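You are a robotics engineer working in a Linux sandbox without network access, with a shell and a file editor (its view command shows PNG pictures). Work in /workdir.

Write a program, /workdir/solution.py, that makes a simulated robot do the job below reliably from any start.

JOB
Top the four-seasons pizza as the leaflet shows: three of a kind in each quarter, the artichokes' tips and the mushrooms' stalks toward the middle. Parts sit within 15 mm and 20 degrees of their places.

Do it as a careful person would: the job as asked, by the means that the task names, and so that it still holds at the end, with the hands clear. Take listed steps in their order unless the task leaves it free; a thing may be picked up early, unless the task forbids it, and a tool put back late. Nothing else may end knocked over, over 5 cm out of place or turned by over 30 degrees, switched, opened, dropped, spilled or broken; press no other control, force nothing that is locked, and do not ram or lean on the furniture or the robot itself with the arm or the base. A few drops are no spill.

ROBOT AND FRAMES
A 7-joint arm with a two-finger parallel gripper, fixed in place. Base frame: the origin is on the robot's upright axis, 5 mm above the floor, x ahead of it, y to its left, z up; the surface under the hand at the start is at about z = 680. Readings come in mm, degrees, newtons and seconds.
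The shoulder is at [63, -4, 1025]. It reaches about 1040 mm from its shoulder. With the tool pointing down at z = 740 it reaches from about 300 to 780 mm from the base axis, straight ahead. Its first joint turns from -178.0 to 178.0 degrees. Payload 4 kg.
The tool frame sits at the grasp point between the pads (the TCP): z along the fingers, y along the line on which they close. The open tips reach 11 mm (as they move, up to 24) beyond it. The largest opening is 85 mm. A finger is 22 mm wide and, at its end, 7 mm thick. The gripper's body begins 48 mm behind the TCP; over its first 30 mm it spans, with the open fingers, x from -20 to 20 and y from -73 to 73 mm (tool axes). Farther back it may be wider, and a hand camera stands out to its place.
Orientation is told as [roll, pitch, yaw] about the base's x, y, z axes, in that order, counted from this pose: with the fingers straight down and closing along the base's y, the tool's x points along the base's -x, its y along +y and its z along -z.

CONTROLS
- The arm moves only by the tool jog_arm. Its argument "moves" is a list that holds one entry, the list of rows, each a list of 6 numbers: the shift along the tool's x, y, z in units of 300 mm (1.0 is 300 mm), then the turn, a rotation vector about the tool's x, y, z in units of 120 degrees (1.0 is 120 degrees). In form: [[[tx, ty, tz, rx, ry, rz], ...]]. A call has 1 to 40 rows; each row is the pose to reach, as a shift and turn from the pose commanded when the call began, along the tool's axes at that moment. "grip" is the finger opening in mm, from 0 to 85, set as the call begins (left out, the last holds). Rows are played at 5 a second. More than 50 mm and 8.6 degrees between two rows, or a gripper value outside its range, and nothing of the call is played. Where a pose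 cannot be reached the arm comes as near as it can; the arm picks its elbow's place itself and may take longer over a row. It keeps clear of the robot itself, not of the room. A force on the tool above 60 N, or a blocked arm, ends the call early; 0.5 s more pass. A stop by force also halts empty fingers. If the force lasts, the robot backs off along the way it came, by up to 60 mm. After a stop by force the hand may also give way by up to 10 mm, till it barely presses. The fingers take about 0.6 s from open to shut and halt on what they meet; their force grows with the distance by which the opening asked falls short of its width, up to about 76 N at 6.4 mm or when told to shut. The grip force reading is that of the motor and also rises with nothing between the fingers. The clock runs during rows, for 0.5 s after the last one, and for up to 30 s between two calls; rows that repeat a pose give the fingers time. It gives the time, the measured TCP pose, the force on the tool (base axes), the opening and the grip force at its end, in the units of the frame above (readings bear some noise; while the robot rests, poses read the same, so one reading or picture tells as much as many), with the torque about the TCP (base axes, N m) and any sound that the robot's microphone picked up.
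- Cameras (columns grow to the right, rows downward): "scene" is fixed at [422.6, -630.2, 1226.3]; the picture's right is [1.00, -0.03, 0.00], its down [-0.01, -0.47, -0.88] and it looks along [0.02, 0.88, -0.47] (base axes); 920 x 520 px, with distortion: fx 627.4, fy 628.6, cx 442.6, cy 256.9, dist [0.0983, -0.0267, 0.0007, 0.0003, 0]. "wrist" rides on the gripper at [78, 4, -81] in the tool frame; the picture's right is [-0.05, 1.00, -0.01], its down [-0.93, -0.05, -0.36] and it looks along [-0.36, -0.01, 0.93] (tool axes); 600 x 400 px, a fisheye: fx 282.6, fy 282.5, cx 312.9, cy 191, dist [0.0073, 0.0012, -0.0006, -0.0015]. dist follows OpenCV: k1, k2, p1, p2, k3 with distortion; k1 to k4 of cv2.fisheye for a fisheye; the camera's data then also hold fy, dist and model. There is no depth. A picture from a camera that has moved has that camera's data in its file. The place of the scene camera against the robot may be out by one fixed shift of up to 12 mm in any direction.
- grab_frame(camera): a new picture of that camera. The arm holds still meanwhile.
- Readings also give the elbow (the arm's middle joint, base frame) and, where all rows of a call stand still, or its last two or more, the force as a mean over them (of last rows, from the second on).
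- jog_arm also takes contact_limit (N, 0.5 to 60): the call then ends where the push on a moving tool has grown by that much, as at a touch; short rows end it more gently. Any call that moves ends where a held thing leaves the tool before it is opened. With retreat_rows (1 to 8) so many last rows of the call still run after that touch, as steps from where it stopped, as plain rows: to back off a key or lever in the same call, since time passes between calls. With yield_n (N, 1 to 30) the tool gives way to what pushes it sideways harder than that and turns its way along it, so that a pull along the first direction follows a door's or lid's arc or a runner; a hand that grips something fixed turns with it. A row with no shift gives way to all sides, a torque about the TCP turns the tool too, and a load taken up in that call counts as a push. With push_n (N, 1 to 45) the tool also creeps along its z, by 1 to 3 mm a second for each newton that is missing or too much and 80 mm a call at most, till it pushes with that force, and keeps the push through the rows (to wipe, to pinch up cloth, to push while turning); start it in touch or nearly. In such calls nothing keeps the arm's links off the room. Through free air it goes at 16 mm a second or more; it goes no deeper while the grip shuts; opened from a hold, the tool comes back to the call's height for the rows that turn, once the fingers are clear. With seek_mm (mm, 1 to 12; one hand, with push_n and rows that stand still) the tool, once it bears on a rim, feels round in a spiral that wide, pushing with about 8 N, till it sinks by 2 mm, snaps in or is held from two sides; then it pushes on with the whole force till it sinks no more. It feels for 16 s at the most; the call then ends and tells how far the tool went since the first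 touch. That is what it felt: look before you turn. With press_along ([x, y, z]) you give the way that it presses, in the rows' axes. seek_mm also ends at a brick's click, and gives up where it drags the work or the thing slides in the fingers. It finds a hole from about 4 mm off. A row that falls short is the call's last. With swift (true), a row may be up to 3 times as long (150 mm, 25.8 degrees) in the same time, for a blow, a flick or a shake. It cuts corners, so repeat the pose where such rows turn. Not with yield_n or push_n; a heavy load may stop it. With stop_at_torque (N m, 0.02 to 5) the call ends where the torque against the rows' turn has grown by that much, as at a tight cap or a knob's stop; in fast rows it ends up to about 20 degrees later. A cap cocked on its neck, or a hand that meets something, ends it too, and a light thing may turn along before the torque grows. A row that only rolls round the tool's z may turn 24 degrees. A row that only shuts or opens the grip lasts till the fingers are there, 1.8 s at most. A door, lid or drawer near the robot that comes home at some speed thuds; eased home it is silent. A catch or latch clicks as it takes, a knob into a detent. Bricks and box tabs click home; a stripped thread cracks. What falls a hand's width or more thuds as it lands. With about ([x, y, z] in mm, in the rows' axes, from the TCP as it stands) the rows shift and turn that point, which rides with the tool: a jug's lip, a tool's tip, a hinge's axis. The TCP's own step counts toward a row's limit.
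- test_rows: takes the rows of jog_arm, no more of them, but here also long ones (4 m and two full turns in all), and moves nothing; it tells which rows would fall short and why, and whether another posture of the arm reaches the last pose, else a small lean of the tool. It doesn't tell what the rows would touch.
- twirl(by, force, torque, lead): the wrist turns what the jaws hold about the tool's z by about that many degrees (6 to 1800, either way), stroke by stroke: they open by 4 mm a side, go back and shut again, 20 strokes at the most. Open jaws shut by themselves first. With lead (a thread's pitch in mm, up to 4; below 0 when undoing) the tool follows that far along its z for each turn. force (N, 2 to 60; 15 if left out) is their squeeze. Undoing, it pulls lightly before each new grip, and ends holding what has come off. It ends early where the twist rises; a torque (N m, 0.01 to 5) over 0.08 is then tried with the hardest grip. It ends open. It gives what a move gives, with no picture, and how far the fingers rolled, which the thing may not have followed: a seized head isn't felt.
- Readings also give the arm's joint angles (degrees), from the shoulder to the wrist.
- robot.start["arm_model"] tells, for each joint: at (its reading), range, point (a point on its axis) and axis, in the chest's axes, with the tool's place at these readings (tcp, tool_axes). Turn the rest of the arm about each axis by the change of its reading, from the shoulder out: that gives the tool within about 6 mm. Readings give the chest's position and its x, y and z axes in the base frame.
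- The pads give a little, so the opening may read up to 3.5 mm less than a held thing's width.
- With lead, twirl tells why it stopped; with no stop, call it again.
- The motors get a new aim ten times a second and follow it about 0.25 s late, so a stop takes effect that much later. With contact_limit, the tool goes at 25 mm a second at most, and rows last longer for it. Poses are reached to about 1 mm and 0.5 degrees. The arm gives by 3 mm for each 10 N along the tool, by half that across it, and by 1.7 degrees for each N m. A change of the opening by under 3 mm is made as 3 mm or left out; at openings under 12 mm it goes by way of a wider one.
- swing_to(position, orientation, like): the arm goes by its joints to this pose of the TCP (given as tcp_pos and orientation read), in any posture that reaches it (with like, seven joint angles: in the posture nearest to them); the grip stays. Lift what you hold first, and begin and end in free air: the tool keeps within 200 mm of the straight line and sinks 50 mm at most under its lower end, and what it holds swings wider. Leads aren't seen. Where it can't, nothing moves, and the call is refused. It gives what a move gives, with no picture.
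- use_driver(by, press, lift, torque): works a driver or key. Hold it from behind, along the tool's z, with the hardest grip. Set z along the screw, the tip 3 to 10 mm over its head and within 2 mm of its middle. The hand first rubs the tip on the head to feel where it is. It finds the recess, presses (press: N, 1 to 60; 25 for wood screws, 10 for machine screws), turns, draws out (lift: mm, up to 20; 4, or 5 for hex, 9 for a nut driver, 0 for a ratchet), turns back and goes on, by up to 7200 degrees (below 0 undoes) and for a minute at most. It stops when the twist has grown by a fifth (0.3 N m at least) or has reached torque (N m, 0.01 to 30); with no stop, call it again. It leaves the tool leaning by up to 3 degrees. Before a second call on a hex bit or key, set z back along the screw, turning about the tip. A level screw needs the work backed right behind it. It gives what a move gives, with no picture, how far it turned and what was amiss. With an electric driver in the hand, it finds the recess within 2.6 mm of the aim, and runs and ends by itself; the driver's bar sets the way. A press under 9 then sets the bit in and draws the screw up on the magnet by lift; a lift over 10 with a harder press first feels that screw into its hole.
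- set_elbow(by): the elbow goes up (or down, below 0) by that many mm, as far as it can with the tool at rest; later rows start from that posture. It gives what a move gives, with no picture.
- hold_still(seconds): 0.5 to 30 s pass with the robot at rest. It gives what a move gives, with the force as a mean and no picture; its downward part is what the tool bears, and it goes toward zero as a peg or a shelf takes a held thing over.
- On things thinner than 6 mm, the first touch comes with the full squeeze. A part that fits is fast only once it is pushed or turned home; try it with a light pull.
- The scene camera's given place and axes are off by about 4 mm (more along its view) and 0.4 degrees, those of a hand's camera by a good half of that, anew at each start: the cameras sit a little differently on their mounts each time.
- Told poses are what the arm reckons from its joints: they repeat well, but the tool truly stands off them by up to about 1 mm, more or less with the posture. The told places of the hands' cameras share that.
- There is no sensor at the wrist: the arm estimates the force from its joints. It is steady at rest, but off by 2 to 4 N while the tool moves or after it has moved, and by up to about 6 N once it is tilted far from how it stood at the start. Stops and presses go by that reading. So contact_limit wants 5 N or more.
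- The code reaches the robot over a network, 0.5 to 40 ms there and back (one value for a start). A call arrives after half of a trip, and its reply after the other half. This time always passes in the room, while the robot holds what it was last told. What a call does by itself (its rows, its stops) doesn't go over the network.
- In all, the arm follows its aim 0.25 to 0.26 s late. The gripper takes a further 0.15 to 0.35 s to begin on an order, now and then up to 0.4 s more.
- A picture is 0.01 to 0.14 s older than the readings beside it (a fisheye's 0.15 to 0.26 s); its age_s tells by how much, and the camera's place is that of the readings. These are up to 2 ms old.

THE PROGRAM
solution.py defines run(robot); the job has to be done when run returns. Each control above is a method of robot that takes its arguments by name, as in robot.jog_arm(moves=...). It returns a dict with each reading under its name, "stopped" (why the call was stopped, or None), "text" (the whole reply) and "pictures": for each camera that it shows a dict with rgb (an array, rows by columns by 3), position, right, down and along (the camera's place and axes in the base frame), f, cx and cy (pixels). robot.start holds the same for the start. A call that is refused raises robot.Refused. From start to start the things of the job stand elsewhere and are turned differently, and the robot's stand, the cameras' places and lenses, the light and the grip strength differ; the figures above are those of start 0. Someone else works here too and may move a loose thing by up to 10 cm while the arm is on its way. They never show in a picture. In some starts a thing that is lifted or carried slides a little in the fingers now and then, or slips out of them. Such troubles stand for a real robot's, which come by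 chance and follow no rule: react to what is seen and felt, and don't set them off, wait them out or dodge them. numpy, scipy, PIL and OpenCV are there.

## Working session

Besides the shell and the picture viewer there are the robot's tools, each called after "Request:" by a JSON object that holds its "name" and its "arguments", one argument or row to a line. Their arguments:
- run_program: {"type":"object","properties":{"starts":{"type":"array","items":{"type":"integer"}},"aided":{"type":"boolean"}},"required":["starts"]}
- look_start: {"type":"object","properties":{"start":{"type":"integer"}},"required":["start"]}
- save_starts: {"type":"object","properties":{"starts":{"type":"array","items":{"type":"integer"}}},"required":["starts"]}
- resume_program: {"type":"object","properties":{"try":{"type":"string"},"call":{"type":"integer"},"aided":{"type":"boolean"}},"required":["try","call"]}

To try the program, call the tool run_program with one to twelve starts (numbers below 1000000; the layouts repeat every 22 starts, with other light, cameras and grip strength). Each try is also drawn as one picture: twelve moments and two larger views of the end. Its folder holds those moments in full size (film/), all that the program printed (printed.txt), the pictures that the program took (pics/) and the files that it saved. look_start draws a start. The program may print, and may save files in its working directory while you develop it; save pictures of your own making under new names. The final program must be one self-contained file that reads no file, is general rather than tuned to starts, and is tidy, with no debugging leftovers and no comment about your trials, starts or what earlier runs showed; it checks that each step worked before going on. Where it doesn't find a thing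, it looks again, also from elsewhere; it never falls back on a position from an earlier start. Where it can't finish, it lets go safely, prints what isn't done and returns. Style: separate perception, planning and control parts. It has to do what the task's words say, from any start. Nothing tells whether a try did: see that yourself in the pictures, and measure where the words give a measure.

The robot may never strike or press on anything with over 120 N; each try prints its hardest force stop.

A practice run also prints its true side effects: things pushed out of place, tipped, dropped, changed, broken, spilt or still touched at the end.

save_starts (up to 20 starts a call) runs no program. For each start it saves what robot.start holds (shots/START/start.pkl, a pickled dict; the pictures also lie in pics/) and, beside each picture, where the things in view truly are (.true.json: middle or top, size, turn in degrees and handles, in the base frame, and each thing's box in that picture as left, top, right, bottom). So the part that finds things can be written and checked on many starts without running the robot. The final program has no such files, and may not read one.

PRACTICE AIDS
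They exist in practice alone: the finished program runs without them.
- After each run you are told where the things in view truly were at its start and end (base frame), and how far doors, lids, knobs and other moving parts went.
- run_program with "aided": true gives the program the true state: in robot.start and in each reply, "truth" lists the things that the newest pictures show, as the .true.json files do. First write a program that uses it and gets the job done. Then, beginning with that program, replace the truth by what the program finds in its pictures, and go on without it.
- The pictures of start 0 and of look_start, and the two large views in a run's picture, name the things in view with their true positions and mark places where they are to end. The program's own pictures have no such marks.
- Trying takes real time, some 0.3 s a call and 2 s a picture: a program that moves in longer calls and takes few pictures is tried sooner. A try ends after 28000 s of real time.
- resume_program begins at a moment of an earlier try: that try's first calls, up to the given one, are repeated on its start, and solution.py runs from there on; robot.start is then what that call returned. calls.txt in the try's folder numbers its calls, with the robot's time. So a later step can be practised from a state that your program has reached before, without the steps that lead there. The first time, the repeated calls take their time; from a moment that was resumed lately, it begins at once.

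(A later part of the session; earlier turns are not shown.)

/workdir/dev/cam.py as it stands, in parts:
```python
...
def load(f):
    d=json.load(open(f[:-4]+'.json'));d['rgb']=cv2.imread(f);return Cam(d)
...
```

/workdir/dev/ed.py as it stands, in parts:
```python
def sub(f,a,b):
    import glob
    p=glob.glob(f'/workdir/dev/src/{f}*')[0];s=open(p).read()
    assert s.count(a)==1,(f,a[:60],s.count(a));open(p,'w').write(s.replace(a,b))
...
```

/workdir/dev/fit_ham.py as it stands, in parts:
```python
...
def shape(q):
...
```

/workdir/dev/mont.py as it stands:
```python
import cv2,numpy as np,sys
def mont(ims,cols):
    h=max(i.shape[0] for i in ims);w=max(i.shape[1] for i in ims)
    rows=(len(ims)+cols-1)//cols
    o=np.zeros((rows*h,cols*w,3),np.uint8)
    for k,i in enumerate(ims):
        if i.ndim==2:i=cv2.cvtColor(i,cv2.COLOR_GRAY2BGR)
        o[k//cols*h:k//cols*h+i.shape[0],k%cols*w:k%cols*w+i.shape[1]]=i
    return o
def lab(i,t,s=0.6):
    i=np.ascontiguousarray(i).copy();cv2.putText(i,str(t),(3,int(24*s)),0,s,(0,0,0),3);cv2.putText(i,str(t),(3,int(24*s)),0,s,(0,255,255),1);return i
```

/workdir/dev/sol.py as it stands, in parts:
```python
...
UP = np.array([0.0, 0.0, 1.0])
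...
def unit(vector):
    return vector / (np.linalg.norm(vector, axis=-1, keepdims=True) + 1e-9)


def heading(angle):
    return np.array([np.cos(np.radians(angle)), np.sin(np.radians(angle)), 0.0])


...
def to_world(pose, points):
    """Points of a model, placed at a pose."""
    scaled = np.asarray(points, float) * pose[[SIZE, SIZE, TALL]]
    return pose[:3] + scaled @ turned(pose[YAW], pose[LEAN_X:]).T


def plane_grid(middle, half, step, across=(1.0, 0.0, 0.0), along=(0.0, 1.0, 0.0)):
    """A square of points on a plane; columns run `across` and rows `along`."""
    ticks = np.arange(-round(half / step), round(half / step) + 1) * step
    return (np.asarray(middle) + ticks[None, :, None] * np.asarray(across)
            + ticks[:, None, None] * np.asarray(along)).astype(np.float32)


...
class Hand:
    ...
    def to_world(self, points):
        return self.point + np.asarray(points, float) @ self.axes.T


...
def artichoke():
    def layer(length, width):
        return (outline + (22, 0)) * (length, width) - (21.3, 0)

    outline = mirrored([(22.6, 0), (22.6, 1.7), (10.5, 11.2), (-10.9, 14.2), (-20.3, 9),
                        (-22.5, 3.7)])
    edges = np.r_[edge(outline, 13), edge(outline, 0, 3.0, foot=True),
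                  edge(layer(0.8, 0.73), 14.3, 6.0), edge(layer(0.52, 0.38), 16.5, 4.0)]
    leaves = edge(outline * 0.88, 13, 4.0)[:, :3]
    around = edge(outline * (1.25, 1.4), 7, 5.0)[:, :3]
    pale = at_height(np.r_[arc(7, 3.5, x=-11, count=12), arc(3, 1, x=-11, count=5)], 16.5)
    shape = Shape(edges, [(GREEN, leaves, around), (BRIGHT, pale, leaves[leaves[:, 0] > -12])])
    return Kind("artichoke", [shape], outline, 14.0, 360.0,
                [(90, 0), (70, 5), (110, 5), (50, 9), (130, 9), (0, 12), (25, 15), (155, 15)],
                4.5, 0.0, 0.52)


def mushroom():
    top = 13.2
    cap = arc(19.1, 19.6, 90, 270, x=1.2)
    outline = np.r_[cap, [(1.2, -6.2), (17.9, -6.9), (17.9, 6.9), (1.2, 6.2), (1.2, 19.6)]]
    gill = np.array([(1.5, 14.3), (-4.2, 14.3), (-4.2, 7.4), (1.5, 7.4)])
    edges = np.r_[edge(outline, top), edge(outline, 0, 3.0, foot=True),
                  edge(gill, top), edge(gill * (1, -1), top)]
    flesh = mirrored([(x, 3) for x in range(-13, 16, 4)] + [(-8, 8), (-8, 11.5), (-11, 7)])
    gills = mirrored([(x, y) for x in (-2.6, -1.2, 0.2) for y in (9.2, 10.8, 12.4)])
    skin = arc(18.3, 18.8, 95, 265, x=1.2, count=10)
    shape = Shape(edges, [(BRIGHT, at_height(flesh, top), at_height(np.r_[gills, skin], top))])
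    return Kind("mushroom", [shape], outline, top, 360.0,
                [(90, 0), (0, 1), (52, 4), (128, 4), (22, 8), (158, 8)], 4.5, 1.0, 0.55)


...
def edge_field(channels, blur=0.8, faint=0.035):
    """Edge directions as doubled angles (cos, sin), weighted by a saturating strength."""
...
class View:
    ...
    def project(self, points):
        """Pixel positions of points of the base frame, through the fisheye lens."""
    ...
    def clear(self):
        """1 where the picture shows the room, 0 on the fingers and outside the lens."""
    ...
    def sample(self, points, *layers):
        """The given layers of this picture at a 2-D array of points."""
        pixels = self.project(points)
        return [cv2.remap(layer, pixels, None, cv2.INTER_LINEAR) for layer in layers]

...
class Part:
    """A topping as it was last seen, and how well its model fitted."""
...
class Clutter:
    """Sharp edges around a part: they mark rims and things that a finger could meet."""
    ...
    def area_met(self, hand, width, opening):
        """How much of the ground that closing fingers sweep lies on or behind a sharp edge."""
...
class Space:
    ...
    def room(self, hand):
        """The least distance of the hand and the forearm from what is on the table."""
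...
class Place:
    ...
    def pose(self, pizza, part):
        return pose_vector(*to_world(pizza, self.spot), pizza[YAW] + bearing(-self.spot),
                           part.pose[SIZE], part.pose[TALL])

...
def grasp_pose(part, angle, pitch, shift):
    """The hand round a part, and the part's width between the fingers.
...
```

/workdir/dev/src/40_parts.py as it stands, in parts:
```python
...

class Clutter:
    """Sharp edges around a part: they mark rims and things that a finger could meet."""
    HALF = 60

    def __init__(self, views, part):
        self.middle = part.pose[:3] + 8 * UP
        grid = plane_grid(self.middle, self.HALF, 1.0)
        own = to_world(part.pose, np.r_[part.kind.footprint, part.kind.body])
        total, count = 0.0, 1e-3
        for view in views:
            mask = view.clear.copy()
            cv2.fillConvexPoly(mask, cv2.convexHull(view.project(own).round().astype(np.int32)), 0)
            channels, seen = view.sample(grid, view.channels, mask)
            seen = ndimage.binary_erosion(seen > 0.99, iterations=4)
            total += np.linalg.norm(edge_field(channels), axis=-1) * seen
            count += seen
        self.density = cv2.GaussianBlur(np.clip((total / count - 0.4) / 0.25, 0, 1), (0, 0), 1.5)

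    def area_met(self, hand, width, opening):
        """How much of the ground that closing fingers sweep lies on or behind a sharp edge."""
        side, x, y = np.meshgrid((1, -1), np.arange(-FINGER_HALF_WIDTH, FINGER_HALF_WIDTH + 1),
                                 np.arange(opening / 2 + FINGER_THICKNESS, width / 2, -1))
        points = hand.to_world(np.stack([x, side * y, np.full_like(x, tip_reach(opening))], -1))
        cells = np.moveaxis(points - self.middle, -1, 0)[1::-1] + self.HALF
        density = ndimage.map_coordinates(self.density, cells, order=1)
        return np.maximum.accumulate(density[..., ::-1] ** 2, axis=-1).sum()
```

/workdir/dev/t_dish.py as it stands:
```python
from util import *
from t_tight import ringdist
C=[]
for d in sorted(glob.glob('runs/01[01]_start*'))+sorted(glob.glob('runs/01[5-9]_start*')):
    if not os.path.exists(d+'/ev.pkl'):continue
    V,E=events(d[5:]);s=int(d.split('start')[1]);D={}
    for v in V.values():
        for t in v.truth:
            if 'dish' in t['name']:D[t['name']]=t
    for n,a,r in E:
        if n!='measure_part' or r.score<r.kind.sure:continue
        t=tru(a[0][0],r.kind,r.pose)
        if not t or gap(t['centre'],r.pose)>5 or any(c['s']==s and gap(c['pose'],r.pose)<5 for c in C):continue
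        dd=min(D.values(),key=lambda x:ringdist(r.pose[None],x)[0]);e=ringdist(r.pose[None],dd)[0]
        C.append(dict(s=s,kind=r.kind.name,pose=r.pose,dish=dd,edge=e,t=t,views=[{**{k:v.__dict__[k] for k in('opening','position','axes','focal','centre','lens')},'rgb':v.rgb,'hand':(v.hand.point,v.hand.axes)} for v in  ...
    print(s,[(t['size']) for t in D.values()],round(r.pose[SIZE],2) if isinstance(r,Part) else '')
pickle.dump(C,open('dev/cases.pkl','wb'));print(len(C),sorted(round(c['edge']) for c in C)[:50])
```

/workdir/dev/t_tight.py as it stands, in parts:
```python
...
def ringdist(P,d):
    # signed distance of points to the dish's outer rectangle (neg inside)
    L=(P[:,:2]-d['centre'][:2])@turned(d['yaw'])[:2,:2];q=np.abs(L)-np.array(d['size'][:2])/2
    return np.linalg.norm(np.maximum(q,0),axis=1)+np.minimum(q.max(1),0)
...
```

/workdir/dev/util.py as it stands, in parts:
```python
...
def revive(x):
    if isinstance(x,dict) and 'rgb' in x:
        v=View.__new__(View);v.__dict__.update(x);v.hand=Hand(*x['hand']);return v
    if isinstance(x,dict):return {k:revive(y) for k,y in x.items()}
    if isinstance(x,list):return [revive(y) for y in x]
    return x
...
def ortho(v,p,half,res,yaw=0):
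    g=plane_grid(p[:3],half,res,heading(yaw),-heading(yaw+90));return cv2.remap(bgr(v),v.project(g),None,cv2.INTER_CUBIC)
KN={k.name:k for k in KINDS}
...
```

```bash
cd /workdir && python3 dev/t_dish.py | cut -c1-250 && cat > dev/t_wall.py <<'EOF'
from util import *
from t_tight import ringdist
C=revive(pickle.load(open('dev/cases.pkl','rb')))
C.sort(key=lambda c:abs(c['edge']))
ims=[]
for c in C[:16]:
    p=Part(KN[c['kind']],c['pose'],1);cl=Clutter(c['views'],p)
    a=ortho(c['views'][0],p.pose[:3]+8*UP,60,0.6)
    d=cv2.resize((cl.density[::-1]*255).astype(np.uint8),a.shape[:2])
    ims+=[lab(a,f"{c['s']} {c['edge']:.0f}"),cv2.cvtColor(d,8)]
cv2.imwrite('view/a.jpg',np.vstack([np.hstack(ims[i:i+8]) for i in range(0,32,8)]))
EOF
python3 dev/t_wall.py
```

```text
1 [[97.0, 253.0, 16.0], [97.0, 253.0, 16.0], [97.0, 253.0, 16.0], [97.0, 253.0, 16.0]] 
11 [[101.0, 251.0, 15.0], [101.0, 251.0, 15.0], [101.0, 251.0, 15.0], [101.0, 251.0, 15.0]] 
13 [[89.0, 217.0, 13.0], [89.0, 217.0, 13.0], [89.0, 217.0, 13.0], [89.0, 217.0, 13.0]] 
16 [[101.0, 249.0, 15.0], [101.0, 249.0, 15.0], [101.0, 249.0, 15.0], [101.0, 249.0, 15.0]] 
20 [[96.0, 235.0, 14.0], [96.0, 235.0, 14.0], [96.0, 235.0, 14.0], [96.0, 235.0, 14.0]] 
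5 [[96.0, 249.0, 15.0], [96.0, 249.0, 15.0], [96.0, 249.0, 15.0], [96.0, 249.0, 15.0]] 
7 [[106.0, 255.0, 14.0], [106.0, 255.0, 14.0], [106.0, 255.0, 14.0], [106.0, 255.0, 14.0]] 
8 [[89.0, 230.0, 13.0], [89.0, 230.0, 13.0], [89.0, 230.0, 13.0], [89.0, 230.0, 13.0]] 
11 [[101.0, 251.0, 15.0], [101.0, 251.0, 15.0], [101.0, 251.0, 15.0], [101.0, 251.0, 15.0]] 
17 [[92.0, 224.0, 13.0], [92.0, 224.0, 13.0], [92.0, 224.0, 13.0], [92.0, 224.0, 13.0]] 
20 [[96.0, 235.0, 14.0], [96.0, 235.0, 14.0], [96.0, 235.0, 14.0], [96.0, 235.0, 14.0]] 
6 [[90.0, 229.0, 14.0], [90.0, 229.0, 14.0], [90.0, 229.0, 14.0], [90.0, 229.0, 14.0]] 
7 [[106.0, 255.0, 14.0], [106.0, 255.0, 14.0], [106.0, 255.0, 14.0], [106.0, 255.0, 14.0]] 
8 [[89.0, 230.0, 13.0], [89.0, 230.0, 13.0], [89.0, 230.0, 13.0], [89.0, 230.0, 13.0]] 
135 [-47, -47, -43, -41, -40, -37, -37, -36, -35, -34, -34, -34, -34, -34, -32, -31, -31, -31, -30, -30, -29, -29, -27, -26, -26, -25, -24, -24, -24, -24, -24, -22, -22, -21, -20, -20, -20, -20, -19, -17, -17, -16, -8, -3, 12, 24, 30, 32, 33, 34]
```

View /workdir/view/a.jpg

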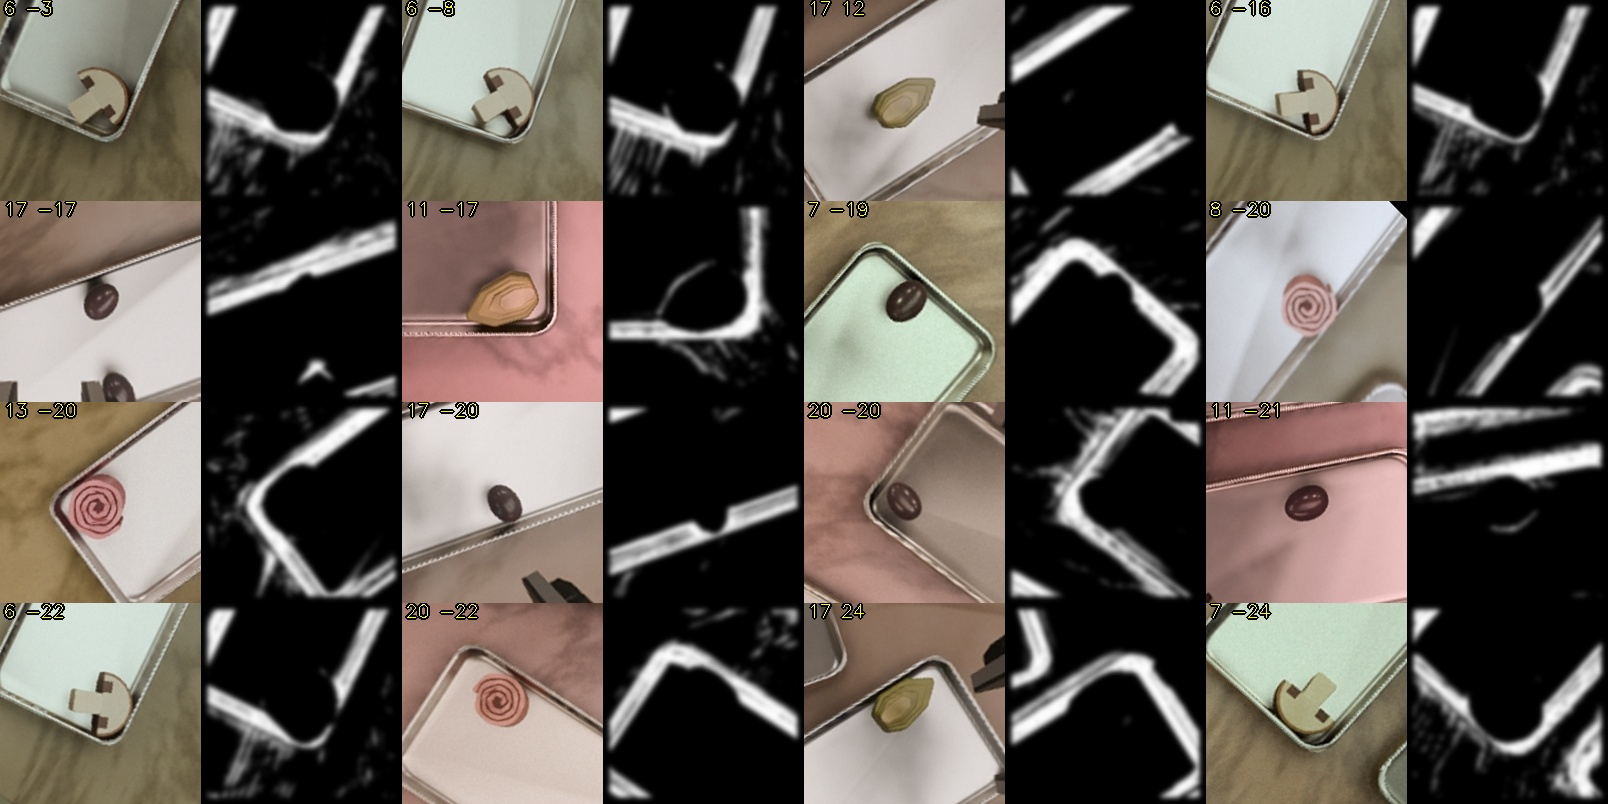

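```bash
cd /workdir && cat dev/ed.py && python3 - <<'EOF'
import sys;sys.path.insert(0,'/workdir/dev')
from ed import *
s=open('dev/src/40_parts.py').read()
i=s.index('class Clutter:');j=s.index('    def area_met')
s=s[:i]+'''class Clutter:
    """Sharp edges around a part: they mark rims and things that a finger could meet."""
    HALF = 70

    def __init__(self, views, part):
        self.middle = part.pose[:3] + 8 * UP
        grid = plane_grid(self.middle, self.HALF, 1.0)
        own = to_world(part.pose, np.r_[part.kind.footprint, part.kind.body])
        fields, count = [], 1e-3
        for view in views:
            mask = view.clear.copy()
            cv2.fillConvexPoly(mask, cv2.convexHull(view.project(own).round().astype(np.int32)), 0)
            channels, seen = view.sample(grid, view.channels, mask)
            seen = ndimage.binary_erosion(seen > 0.99, iterations=4)
            fields.append(edge_field(channels) * seen[..., None])
            count += seen
        sharp = np.clip((np.linalg.norm(fields, axis=-1).sum(0) / count - 0.4) / 0.25, 0, 1)
        hidden = self._run_on(unit(sum(fields)) * sharp[..., None], count > 1)
        self.density = cv2.GaussianBlur(np.where(count > 1, sharp, hidden), (0, 0), 1.5)

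    @staticmethod
    def _run_on(field, seen):
        """Straight edges, drawn on into what the part hides."""
        lines, ticks = [], plane_grid((0, 0, 0), 35, 1.0)
        for angle in range(0, 180, 5):
            kernel = np.clip(1 - np.abs(ticks @ heading(angle)), 0, 1)
            lines.append(cv2.filter2D(field @ heading(2 * angle)[:2], -1, kernel)
                         / np.maximum(cv2.filter2D(seen.astype(float), -1, kernel), 20))
        return np.clip((np.max(lines, axis=0) - 0.35) / 0.3, 0, 1)

    def _at(self, image, points):
        return ndimage.map_coordinates(image, np.moveaxis(points - self.middle, -1, 0)[1::-1] + self.HALF,
                                       order=1)

    def way_out(self, length):
        """The level shift of a given length that leads to where there is most room."""
        shifts = length * np.array([heading(angle) for angle in range(0, 360, 10)])
        return shifts[self._at(ndimage.gaussian_filter(self.density, 18), self.middle + shifts).argmin()]

'''+s[j:]
s=s.replace('''        cells = np.moveaxis(points - self.middle, -1, 0)[1::-1] + self.HALF
        density = ndimage.map_coordinates(self.density, cells, order=1)
        return np.maximum.accumulate(density[..., ::-1] ** 2, axis=-1).sum()''','''        return np.maximum.accumulate(self._at(self.density, points)[..., ::-1] ** 2, axis=-1).sum()''')
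open('dev/src/40_parts.py','w').write(s)
EOF
cat > dev/t_wall.py <<'EOF'
from util import *
from t_tight import ringdist
C=revive(pickle.load(open('dev/cases.pkl','rb')))
C.sort(key=lambda c:abs(c['edge']))
ims=[];k=int(sys.argv[1])
for c in C[k:k+16]:
    p=Part(KN[c['kind']],c['pose'],1);t=time.time();cl=Clutter(c['views'],p);t=time.time()-t
    a=ortho(c['views'][0],p.pose[:3]+8*UP,70,0.7);w=cl.way_out(16)/.7
    cv2.arrowedLine(a,(100,100),(int(100+w[0]*2),int(100-w[1]*2)),(255,0,0),2)
    d=cv2.resize((cl.density[::-1]*255).astype(np.uint8),a.shape[:2])
    ims+=[lab(a,f"{c['s']} {c['edge']:.0f}"),cv2.cvtColor(d,8)]
print(t)
cv2.imwrite('view/a.jpg',np.vstack([np.hstack(ims[i:i+8]) for i in range(0,32,8)]))
EOF
python3 dev/t_wall.py 3
```

```text
def sub(f,a,b):
    import glob
    p=glob.glob(f'/workdir/dev/src/{f}*')[0];s=open(p).read()
    assert s.count(a)==1,(f,a[:60],s.count(a));open(p,'w').write(s.replace(a,b))
def between(f,a,b,new):
    import glob
    p=glob.glob(f'/workdir/dev/src/{f}*')[0];s=open(p).read()
    i=s.index(a);j=s.index(b,i+1) if b else len(s);open(p,'w').write(s[:i]+new+s[j:])
0.13617467880249023
```

View /workdir/view/a.jpg

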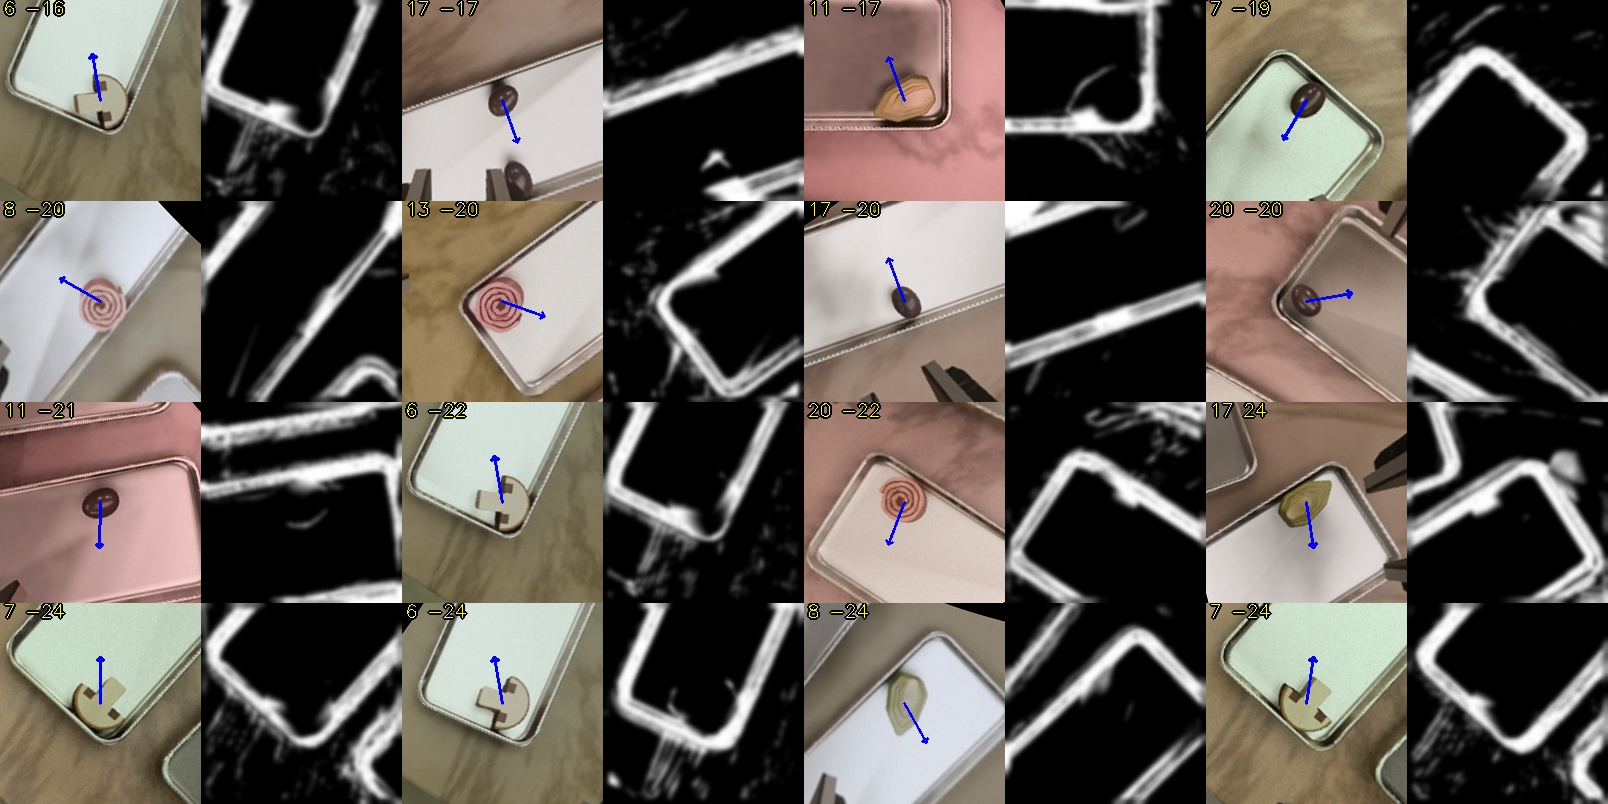

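```bash
cd /workdir && python3 - <<'EOF'
import sys;sys.path.insert(0,'/workdir/dev')
from ed import *
sub('10','''                [(90, 0), (70, 5), (110, 5), (50, 9), (130, 9), (0, 12), (25, 15), (155, 15)],
                4.5, 0.0, 0.52)''','''                [(90, 0), (75, 5), (105, 5), (0, 12)], 4.5, 0.0, 0.52)''')
sub('10','4.5, 1.0, 0.55)','4.5, 0.4, 0.55)')
EOF
cat > dev/t_area.py <<'EOF'
from util import *
from t_tight import ringdist
C=revive(pickle.load(open('dev/cases.pkl','rb')))
out=[]
for c in C:
    p=Part(KN[c['kind']],c['pose'],1);cl=Clutter(c['views'],p);O=[]
    for (a,k),sh,(play,k2) in itertools.product(p.kind.grips,(0,5,-5),((14,0),(9,2),(5.5,7))):
        g,w=grasp_pose(p,a,0,sh);A=cl.area_met(g,w,w+play)
        P=g.to_world([(x,s*y,0) for s in(1,-1) for x in np.linspace(-11,11,7) for y in np.linspace(w/2,w/2+play/2+7,12)]);r=ringdist(P,c['dish'])
        O.append((k+k2+abs(sh)+1.5*A**.5+.12*A,A,a,play,-r.max()-2 if c['edge']<0 else r.min()))
    o=min(O);out.append((round(o[1]),c['s'],c['kind'][:3],round(o[0]),o[2],o[3],round(o[4])))
    for v in c['views']:v.__dict__.clear()
out.sort(reverse=True);print('area s kind cost angle play clearance');print(*[o for o in out if o[0]>1 or o[-1]<3],sep='\n')
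EOF
python3 dev/t_area.py
```

```text
area s kind cost angle play clearance
(161, 7, 'oli', 45, 90, 5.5, 143)
(146, 5, 'oli', 43, 90, 5.5, 142)
(144, 6, 'oli', 42, 90, 5.5, 53)
(136, 20, 'ham', 41, 80, 5.5, 119)
(123, 1, 'oli', 38, 90, 5.5, 157)
(121, 11, 'art', 38, 90, 5.5, -8)
(110, 7, 'mus', 40, 52, 5.5, -3)
(109, 7, 'oli', 36, 90, 5.5, 160)
(104, 7, 'mus', 39, 52, 5.5, -2)
(102, 20, 'oli', 34, 90, 5.5, 96)
(99, 20, 'oli', 34, 90, 5.5, -2)
(95, 17, 'art', 50, 0, 5.5, 7)
(88, 20, 'ham', 32, 80, 5.5, 116)
(88, 8, 'oli', 42, 0, 5.5, 125)
(88, 6, 'mus', 36, 52, 9, -3)
(88, 1, 'ham', 32, 160, 5.5, 114)
(87, 13, 'ham', 31, 40, 5.5, -7)
(85, 11, 'ham', 31, 60, 5.5, 157)
(81, 20, 'oli', 30, 90, 5.5, 158)
(68, 6, 'mus', 28, 90, 9, -34)
(66, 7, 'mus', 31, 128, 9, 2)
(66, 6, 'mus', 26, 128, 9, -10)
(65, 6, 'mus', 27, 90, 9, -17)
(64, 7, 'art', 22, 90, 9, 73)
(64, 6, 'mus', 27, 90, 9, -29)
(61, 8, 'oli', 21, 90, 9, 92)
(53, 8, 'ham', 24, 120, 5.5, 99)
(52, 13, 'oli', 39, 0, 5.5, 80)
(52, 8, 'ham', 24, 60, 5.5, 143)
(46, 20, 'art', 18, 90, 9, 38)
(46, 8, 'art', 28, 105, 9, 0)
(44, 1, 'art', 22, 75, 9, 16)
(42, 5, 'oli', 22, 90, 9, 3)
(37, 11, 'art', 15, 90, 9, 29)
(37, 7, 'art', 21, 90, 9, 54)
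(37, 1, 'art', 16, 90, 9, 33)
(35, 6, 'art', 20, 75, 9, 6)
(34, 7, 'mus', 19, 52, 9, 4)
(34, 7, 'art', 15, 90, 9, 18)
(30, 17, 'oli', 29, 0, 9, -1)
(27, 13, 'oli', 11, 90, 14, 11)
(26, 13, 'art', 11, 90, 14, 31)
(25, 17, 'oli', 18, 90, 9, 6)
(25, 6, 'oli', 12, 90, 9, 7)
(25, 5, 'art', 11, 90, 14, 18)
(25, 1, 'mus', 10, 90, 14, 72)
(24, 1, 'oli', 10, 90, 14, 33)
(21, 5, 'art', 16, 105, 9, 7)
(21, 1, 'oli', 9, 90, 14, 5)
(21, 1, 'mus', 17, 158, 14, 12)
(18, 11, 'art', 8, 90, 14, 35)
(18, 1, 'oli', 8, 90, 14, 53)
(16, 20, 'mus', 9, 0, 14, 37)
(16, 20, 'mus', 8, 90, 14, 76)
(16, 13, 'art', 8, 90, 14, 53)
(15, 6, 'ham', 8, 0, 14, 4)
(14, 11, 'oli', 7, 90, 14, 29)
(14, 6, 'art', 7, 90, 14, 16)
(13, 5, 'oli', 9, 90, 9, 19)
(12, 13, 'mus', 8, 0, 14, 8)
(12, 11, 'mus', 8, 0, 14, 4)
(12, 1, 'ham', 7, 80, 14, 50)
(12, 1, 'art', 7, 90, 14, 30)
(11, 11, 'ham', 6, 120, 14, 16)
(11, 5, 'art', 6, 90, 14, 35)
(10, 6, 'mus', 6, 90, 14, 24)
(10, 5, 'oli', 6, 90, 14, 57)
(9, 20, 'oli', 6, 90, 14, 25)
(9, 20, 'art', 6, 90, 14, 16)
(9, 11, 'oli', 20, 0, 14, 9)
(9, 11, 'art', 17, 0, 14, 42)
(9, 5, 'mus', 7, 0, 14, 18)
(8, 11, 'mus', 5, 90, 14, 21)
(8, 8, 'ham', 5, 20, 14, 77)
(8, 1, 'mus', 5, 90, 14, 74)
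(7, 5, 'mus', 5, 90, 14, 15)
(6, 20, 'ham', 5, 140, 14, 54)
(6, 8, 'oli', 4, 90, 14, 36)
(6, 6, 'oli', 11, 90, 5.5, 11)
(6, 1, 'art', 4, 90, 14, 24)
(5, 17, 'mus', 11, 90, 9, 5)
(5, 17, 'mus', 4, 90, 14, 72)
(5, 7, 'art', 21, 0, 14, 7)
(5, 6, 'art', 4, 90, 14, 61)
(4, 17, 'ham', 4, 60, 14, 27)
(4, 13, 'mus', 3, 90, 14, 22)
(4, 13, 'ham', 4, 20, 14, 33)
(4, 11, 'oli', 3, 90, 14, 17)
(4, 11, 'ham', 3, 120, 14, 36)
(4, 8, 'art', 4, 90, 14, 33)
(4, 1, 'ham', 3, 40, 14, 31)
(3, 17, 'mus', 4, 0, 14, 41)
(3, 13, 'ham', 3, 20, 14, 6)
(3, 8, 'mus', 4, 0, 14, 39)
(3, 7, 'oli', 3, 90, 14, 69)
(3, 1, 'ham', 3, 0, 14, 133)
(2, 20, 'art', 3, 90, 14, 116)
(2, 17, 'oli', 2, 90, 14, 28)
(2, 11, 'ham', 3, 60, 14, 66)
(2, 8, 'mus', 2, 90, 14, 13)
(2, 8, 'ham', 7, 20, 14, 9)
(2, 7, 'oli', 2, 90, 14, 13)
(2, 6, 'oli', 3, 90, 14, 43)
(2, 6, 'ham', 2, 120, 14, 11)
(1, 17, 'art', 2, 90, 14, -15)
```

```bash
cd /workdir && cat > dev/t_area.py <<'EOF'
from util import *
from t_tight import ringdist
C=revive(pickle.load(open('dev/cases.pkl','rb')))
out=[]
for c in C:
    if c['s']==6 and -20<c['edge']<0 or c['s']==17 and c['kind'][0]=='a':continue
    p=Part(KN[c['kind']],c['pose'],1);cl=Clutter(c['views'],p);O=[]
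    for (a,k),sh,(play,k2) in itertools.product(p.kind.grips,(0,5,-5),((14,0),(9,2),(5.5,7))):
        g,w=grasp_pose(p,a,0,sh);A=cl.area_met(g,w,w+play)
        P=g.to_world([(x,s*y,0) for s in(1,-1) for x in np.linspace(-11,11,7) for y in np.linspace(w/2,w/2+play/2+7,12)]);r=ringdist(P,c['dish'])
        O.append((k+k2+abs(sh)+1.5*A**.5+.12*A,A,a,play,-r.max()-2 if c['edge']<0 else r.min()))
    a=ortho(c['views'][0],p.pose[:3]+8*UP,70,0.7);d=cv2.resize((cl.density[::-1]*255).astype(np.uint8),a.shape[:2])
    o=min(O);out.append((round(o[1]),round(o[4]),np.hstack([lab(a,f"{c['s']} A{o[1]:.0f} c{o[4]:.0f}"),cv2.cvtColor(d,8)])))
    for v in c['views']:v.__dict__.clear()
out.sort(key=lambda o:-o[0])
for n,lo,hi in(('hit',-99,1),('near',1,8),('free',8,999)):print(n,*[o[0] for o in out if lo<=o[1]<hi])
ims=[o[2] for o in out if o[1]>=8][:12]
cv2.imwrite('view/a.jpg',np.vstack([np.hstack(ims[i:i+4]) for i in range(0,12,4)]))
EOF
python3 dev/t_area.py
```

```text
hit 121 110 104 99 88 87 66 46 30
near 66 42 35 34 25 25 21 21 15 12 5 5 3 1 0 0 0 0
free 161 146 144 136 123 109 102 88 88 88 85 81 64 61 53 52 52 46 44 37 37 37 34 27 26 25 25 24 21 18 18 16 16 16 14 14 13 12 12 12 11 11 10 10 9 9 9 9 9 8 8 8 7 6 6 6 6 5 5 4 4 4 4 4 4 4 3 3 3 3 2 2 2 2 2 2 2 2 1 1 1 1 1 1 1 1 1 1 0 0 0 0 0 0 0 0 0 0 0 0 0
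```

View /workdir/view/a.jpg

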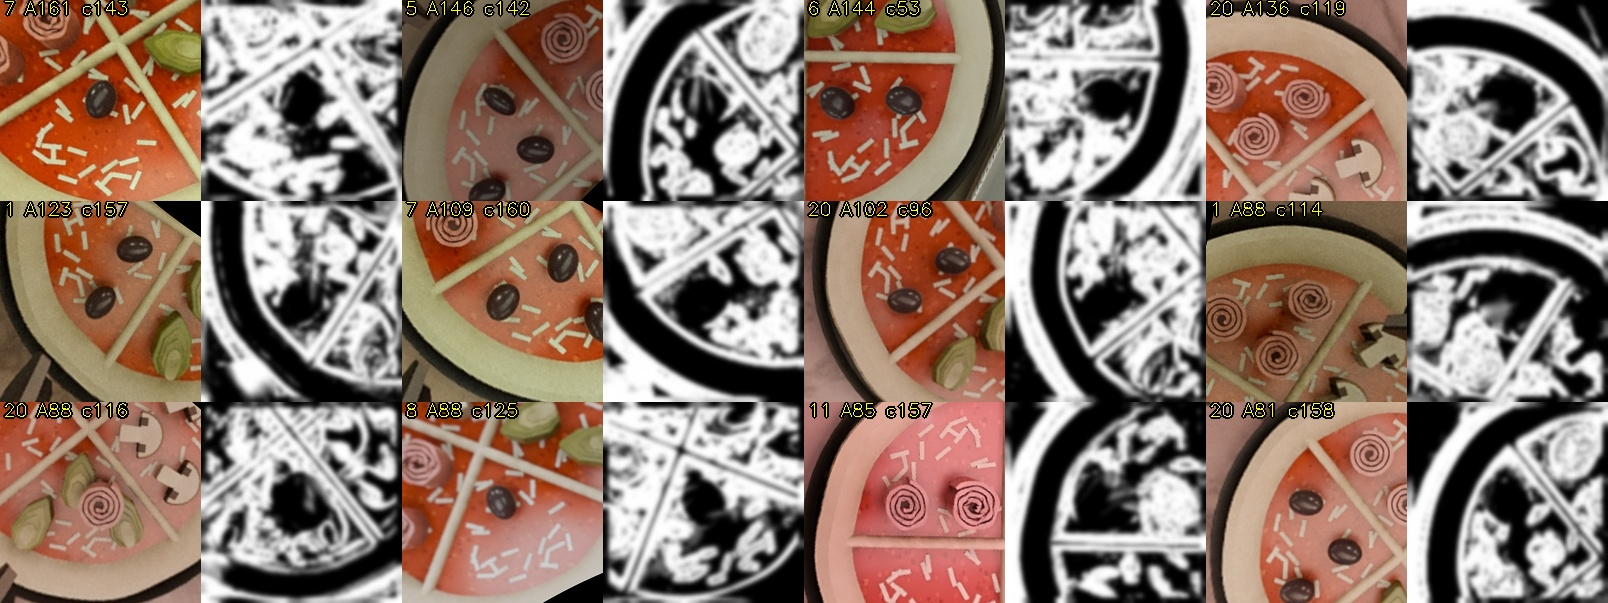

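```bash
cd /workdir && sed -i "s/    if c\['s'\]==6 and/    if gap(c['pose'],[t for t in truth(c['s']) if t['name']=='pizza base'][0]['centre'])<150 or c['s']==6 and/" dev/t_area.py && sed -i 's/\[..., ::-1\] \*\* 2, axis/[..., ::-1] ** 3, axis/' dev/src/40_parts.py && python3 dev/t_area.py
```

```text
hit 132 100 90 82 73 60 38 35 23
near 48 28 27 19 17 14 8 8 7 4 3 3 1 1 0 0 0 0 0
free 31 27 23 21 20 20 10 9 9 8 7 7 6 5 5 5 4 4 4 4 4 3 3 3 3 3 3 3 3 3 3 2 2 2 2 2 2 1 1 1 1 1 1 1 1 1 1 1 1 1 1 1 0 0 0 0 0 0 0 0 0 0 0 0 0 0 0 0 0 0 0 0 0 0 0 0 0 0 0 0 0 0 0
```

View /workdir/view/a.jpg

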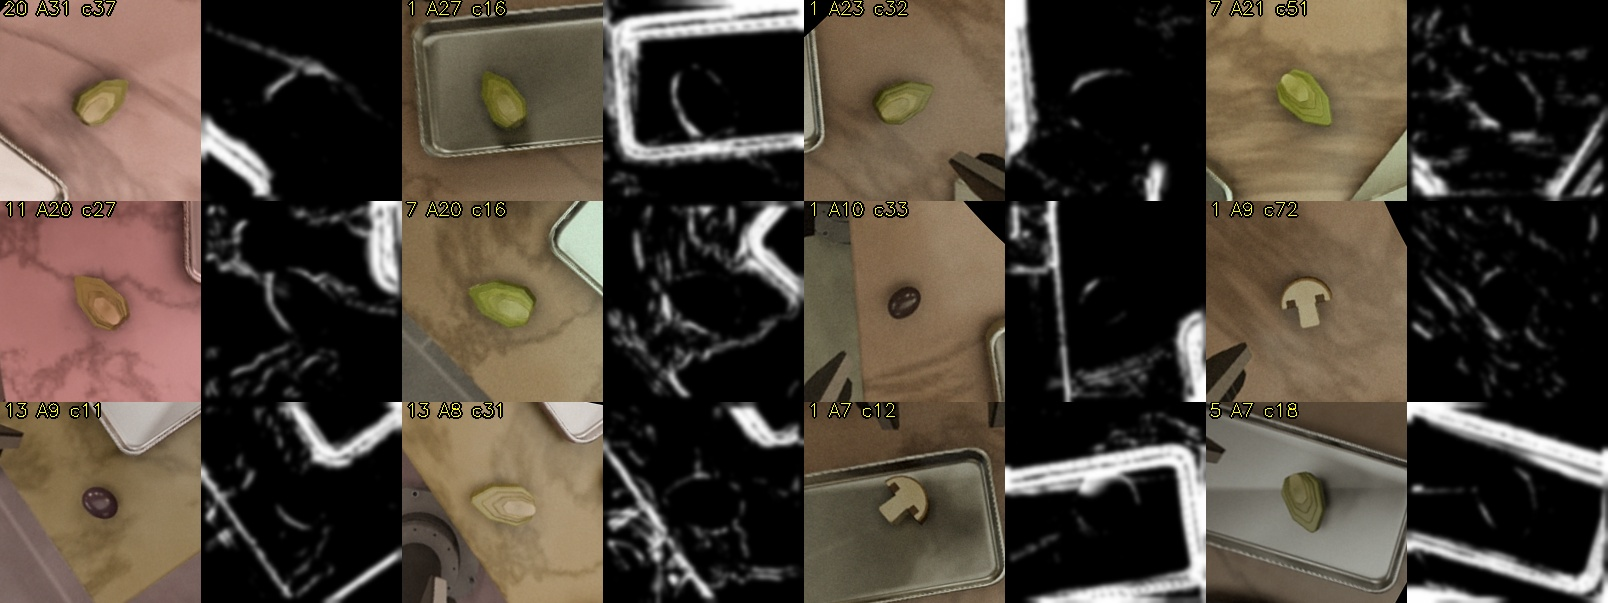

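```bash
cd /workdir && sed -i 's/seen = ndimage.binary_erosion(seen > 0.99, iterations=4)/seen = ndimage.distance_transform_edt(seen > 0.99) > 5/' dev/src/40_parts.py && python3 dev/t_area.py; python3 dev/t_wall.py 3; cat dev/lg.sh; N=40 dev/lg.sh 015_start20 425 450 200
```

```text
hit 69 62 59 54 48 45 27 13
near 75 48 31 27 22 16 12 3 1 1 1 1 0 0 0 0 0
free 20 16 12 9 7 5 5 4 4 4 4 3 3 3 3 3 3 2 2 1 1 1 1 1 1 1 1 1 1 1 1 1 1 1 1 0 0 0 0 0 0 0 0 0 0 0 0 0 0 0 0 0 0 0 0 0 0 0 0 0 0 0 0 0 0 0 0 0 0 0 0 0 0 0 0 0 0 0 0 0 0 0 0 0 0 0
0.14632344245910645
#!/bin/bash
# lg.sh run t_from t_to : condensed log between sim times
awk -v a=$2 -v b=$3 '/^    t[0-9]+\//{split(substr($1,2),x,"/");t=x[1]+0} t>=a&&t<=b' runs/$1/log.txt | sed -E 's/ [0-9.]+s / /; s/ \[[0-9.]+, 0.95, 0.0, 0.0\]//g; s/ tilt0//; s/stopped in //; s/; the commanded.*//; s/the force on the tool changed by as much as was asked/touch/; s/measure_part/mp/; s/pose_in_hand/pih/; s/plan_transfer/plan/; s/^ +//; s/,//g; s/\/[0-9]+ at / /; s/ off 0\.[0-9] 0\.[0-9]//' | if [ -z "$J" ]; then sed -E 's/ j\[[^]]*\]//'; else cat; fi | cut -c1-${4:-150} | head -${N:-70}bash: dev/lg.sh: Permission denied
```

```bash
cd /workdir && cat dev/src/30_pizza.py dev/src/45_leaflet.py
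```

```text
def mount_error(views):
    """How far the camera sits from its told place (tool axes), judged by the open fingers."""
    def rate(errors):
        total = 0
        for view in views:
            yaw, lean = yaw_and_lean(view.hand.axes @ POINTING_DOWN)
            poses = np.tile(pose_vector(*view.hand.point, yaw, 1, 1, lean), (len(errors), 1))
            poses[:, :3] -= errors @ view.hand.axes.T
            total = total + match(view, PADS, poses, np.ones(view.rgb.shape[:2], np.float32))[:, 0]
        return total

    errors = np.array(list(itertools.product(range(-6, 7), range(-6, 7), range(-9, 10))), float)
    return climb(rate, errors[rate(errors).argmax()], np.full(3, 0.6))[0]


def spot_pizza(view):
    """The pizza's pose in one picture, taking its size as usual, and the fit's score."""
    step, depth = 4.0, 400.0
    grid = plane_grid(view.position - depth * UP, 700, step)
    channels, seen = view.sample(grid, view.channels, view.clear)
    guesses = []
    for size in np.geomspace(0.6, 1.7, 22):
        radius = np.linalg.norm(plane_grid((0, 0, 0), 165 * size, step), axis=-1) / size

        def mean(channel, inner, outer):
            ring = ((radius >= inner) & (radius < outer)).astype(np.float32)
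            share = cv2.filter2D(seen, -1, ring / ring.sum())
            total = cv2.filter2D(channels[..., channel] * seen, -1, ring / ring.sum())
            return np.where(share > 0.4, total / np.maximum(share, 0.4), np.nan)

        redder = np.clip(mean(1, 0, 112) - mean(1, 120, 138), 0, None)
        brighter = np.clip(mean(0, 120, 138) - mean(0, 147, 158), 0, None)
        rating = np.nan_to_num(redder * brighter)
        guesses.append((rating.max(), size, grid.reshape(-1, 3)[rating.argmax()]))
    _, size, point = max(guesses, key=lambda guess: guess[0])
    pose = pose_vector(*(view.position + (point - view.position) / size), 0, 1, USUAL_TALL)
    fits = [fit([view], PIZZA, pose + pose_vector(yaw=yaw), pose_vector(5, 5, 8, 8), rounds=7)
            for yaw in range(0, 90, 18)]
    return max(fits, key=lambda found: found[1])


def nearest_to_rays(origins, points):
    """The point nearest to the sight lines from origins through points."""
    across = [np.eye(3) - np.outer(ray, ray) for ray in unit(np.subtract(points, origins))]
    return np.linalg.solve(sum(across), sum(a @ origin for a, origin in zip(across, origins)))


def detail(image, seen, coarse=5.0):
    """An image without its slow changes, and zero where it isn't seen."""
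    slow = cv2.GaussianBlur(image * seen, (0, 0), coarse)
    return (image - slow / (cv2.GaussianBlur(seen, (0, 0), coarse) + 1e-6)) * seen


def likeness(a, b):
    return float((a * b).sum() / (np.sqrt((a * a).sum() * (b * b).sum()) + 1e-9))


def cheese_pattern(view, pose, grid=SAUCE_GRID, bare=True):
    """The fine pattern on the sauce of a real or drawn pizza, in the pizza's own frame."""
    channels, seen = view.sample(to_world(pose, grid), view.channels, view.clear)
    on_sauce = ((np.linalg.norm(SAUCE_GRID, axis=-1) < SAUCE_RADIUS - 11) & bare
                & (np.abs(SAUCE_GRID[..., :2]).min(-1) > STRIP_HALF_WIDTH + 6) & (seen > 0.99))
    return detail(channels[..., 0] - channels[..., 1], on_sauce.astype(np.float32))


def measure_pizza(views):
    """The pizza's pose from pictures taken side by side; its z is that of the sauce."""
    spots = [spot_pizza(view)[0] for view in views]
    pose = spots[0].copy()
    pose[:3] = nearest_to_rays([view.position for view in views], [spot[:3] for spot in spots])
    pose[SIZE] = (views[0].position[Z] - pose[Z]) / (views[0].position[Z] - spots[0][Z])
    pose, _ = fit(views, PIZZA, pose, pose_vector(2, 2, 3, 1, 0.015), rounds=12)

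    def agreement(z):
        patterns = [cheese_pattern(view, np.r_[pose[:Z], z, pose[YAW:]]) for view in views]
        return sum(likeness(a, b) for a, b in itertools.combinations(patterns, 2))

    pose[Z] = max(pose[Z] + np.arange(-6, 6, 0.25), key=agreement) - CHEESE_THICKNESS
    return fit(views, PIZZA, pose, pose_vector(1, 1, 0, 0.5, 0.01))


def quarter_turn(views, pizza, pattern):
    """The pizza's pose, of the four that look alike, in which its cheese fits a pattern.

    Also gives by how much that pose fits better than the next.
    """
    poses = [pizza + pose_vector(yaw=yaw) for yaw in (0, 90, 180, 270)]
    fits = [likeness(sum(cheese_pattern(view, pose) for view in views), pattern) for pose in poses]
    return poses[np.argmax(fits)], float(np.diff(np.sort(fits))[-1])


def follow_pizza(views, pizza):
    """The pose of a pizza of known level and size that may have been shifted or turned."""
    spot, _ = spot_pizza(views[0])
    sight = spot[:3] - views[0].position
    moved = pizza.copy()
    moved[:3] = spot[:3] + sight * (pizza[Z] - spot[Z]) / sight[Z]
    moved[YAW] += wrap(spot[YAW] - pizza[YAW], 90)
    return max((fit(views, PIZZA, pose, pose_vector(2, 2, 0, 1)) for pose in (pizza, moved)),
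               key=lambda found: found[1])


def pizza_in_place(view, pizza):
    pose, _ = fit([view], PIZZA, pizza, pose_vector(1, 1, 0, 0.5), rounds=5, count=50)
    return (match(view, PIZZA, pose[None])[0, 0] > 0.35 and gap(pose, pizza) < 4
            and abs(pose[YAW] - pizza[YAW]) < 2.5)


def find_drawing(views, relief):
    """The pose of the leaflet's last picture, the finished pizza from above, or None."""
    if len(relief.points) < 500:
        return None
    random = np.random.default_rng(0)
    points = random.choice(relief.points, 5000)
    a, b, c = random.choice(points, (3, 1000))
    normals = unit(np.cross(b - a, c - a))
    on_plane = np.abs(points @ normals.T - (a * normals).sum(1)) < 5
    sloping = np.abs(np.abs(normals[:, 2]) - 0.55) < 0.35
    sheet = points[on_plane[:, (on_plane.sum(0) * sloping).argmax()]]
    sheet = sheet[np.linalg.norm(sheet - np.median(sheet, 0), axis=1) < 260]
    normal = np.linalg.svd(sheet - sheet.mean(0), full_matrices=False)[2][2]
    normal *= np.sign(normal[2])
    right = unit(np.cross(UP, normal))
    up = np.cross(normal, right)

    spots = plane_grid(sheet.mean(0), 240, 5.0, right, up).reshape(-1, 3)
    spots = spots[np.abs(spots[:, 2] - relief.table - 65) < 40]
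    yaw, lean = yaw_and_lean(np.c_[right, -normal, up])
    poses = np.array([pose_vector(*spot, yaw, size, size, lean)
                      for spot in spots for size in (0.33, 0.38, 0.43)])
    facing = sorted(views, key=lambda view: -unit(view.position - sheet.mean(0)) @ normal)[:9]
    ratings = np.sort([score([view], DRAWN_PIZZA, poses) for view in facing], 0)[-3:].mean(0)
    good = ratings > max(0.35, 0.7 * ratings.max())
    if not good.any():
        return None
    across = poses[:, :3] @ right
    return poses[(ratings * (across > across[good].max() - 40)).argmax()]


def fit_drawing(view, drawing):
    pose, _ = fit([view], DRAWN_PIZZA, drawing, pose_vector(4, 4, 4, 2, 0.02, 0.02), count=300)
    return fit([view], DRAWN_PIZZA, pose, pose_vector(0.5, 0.5, 0.5, 2, 0.01, 0.01, (2, 2)),
               rounds=12, count=200)


def read_drawing(views, drawing):
    """The kind in each quarter of the drawn pizza, its cheese pattern and the fit's score."""
    inward = -unit(PLACES)[:, :, None]
    middles = PLACES[:, :, None] + inward * np.array([-7, -3, 3, 7])[:, None]
    flanks = PLACES[:, :, None] + np.cross(UP, inward) * np.array([-15, -13, 13, 15])[:, None]
    bare = np.linalg.norm(SAUCE_GRID[:, :, None] - PLACES.reshape(-1, 3), axis=-1).min(-1) > 22

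    middle, flank, pattern, scores = 0.0, 0.0, 0.0, []
    for view in views:
        pose, rating = fit_drawing(view, drawing)
        middle, flank = (total + view.sample(to_world(pose, on_page(points).reshape(4, -1, 3)),
                                             view.channels)[0].mean(1)
                         for total, points in ((middle, middles), (flank, flanks)))
        pattern += cheese_pattern(view, pose, on_page(SAUCE_GRID), bare)
        scores.append(rating)
    # Ham roses and olives are both drawn dark; the roses are the wider.
    signs = {ARTICHOKE: 2 * middle @ GREEN, MUSHROOM: middle @ BRIGHT,
             HAM: -flank @ BRIGHT, OLIVE: (flank - middle) @ BRIGHT}
    quarters = max(itertools.permutations(KINDS),
                   key=lambda kinds: sum(signs[kind][index] for index, kind in enumerate(kinds)))
    return quarters, pattern, min(scores)
```

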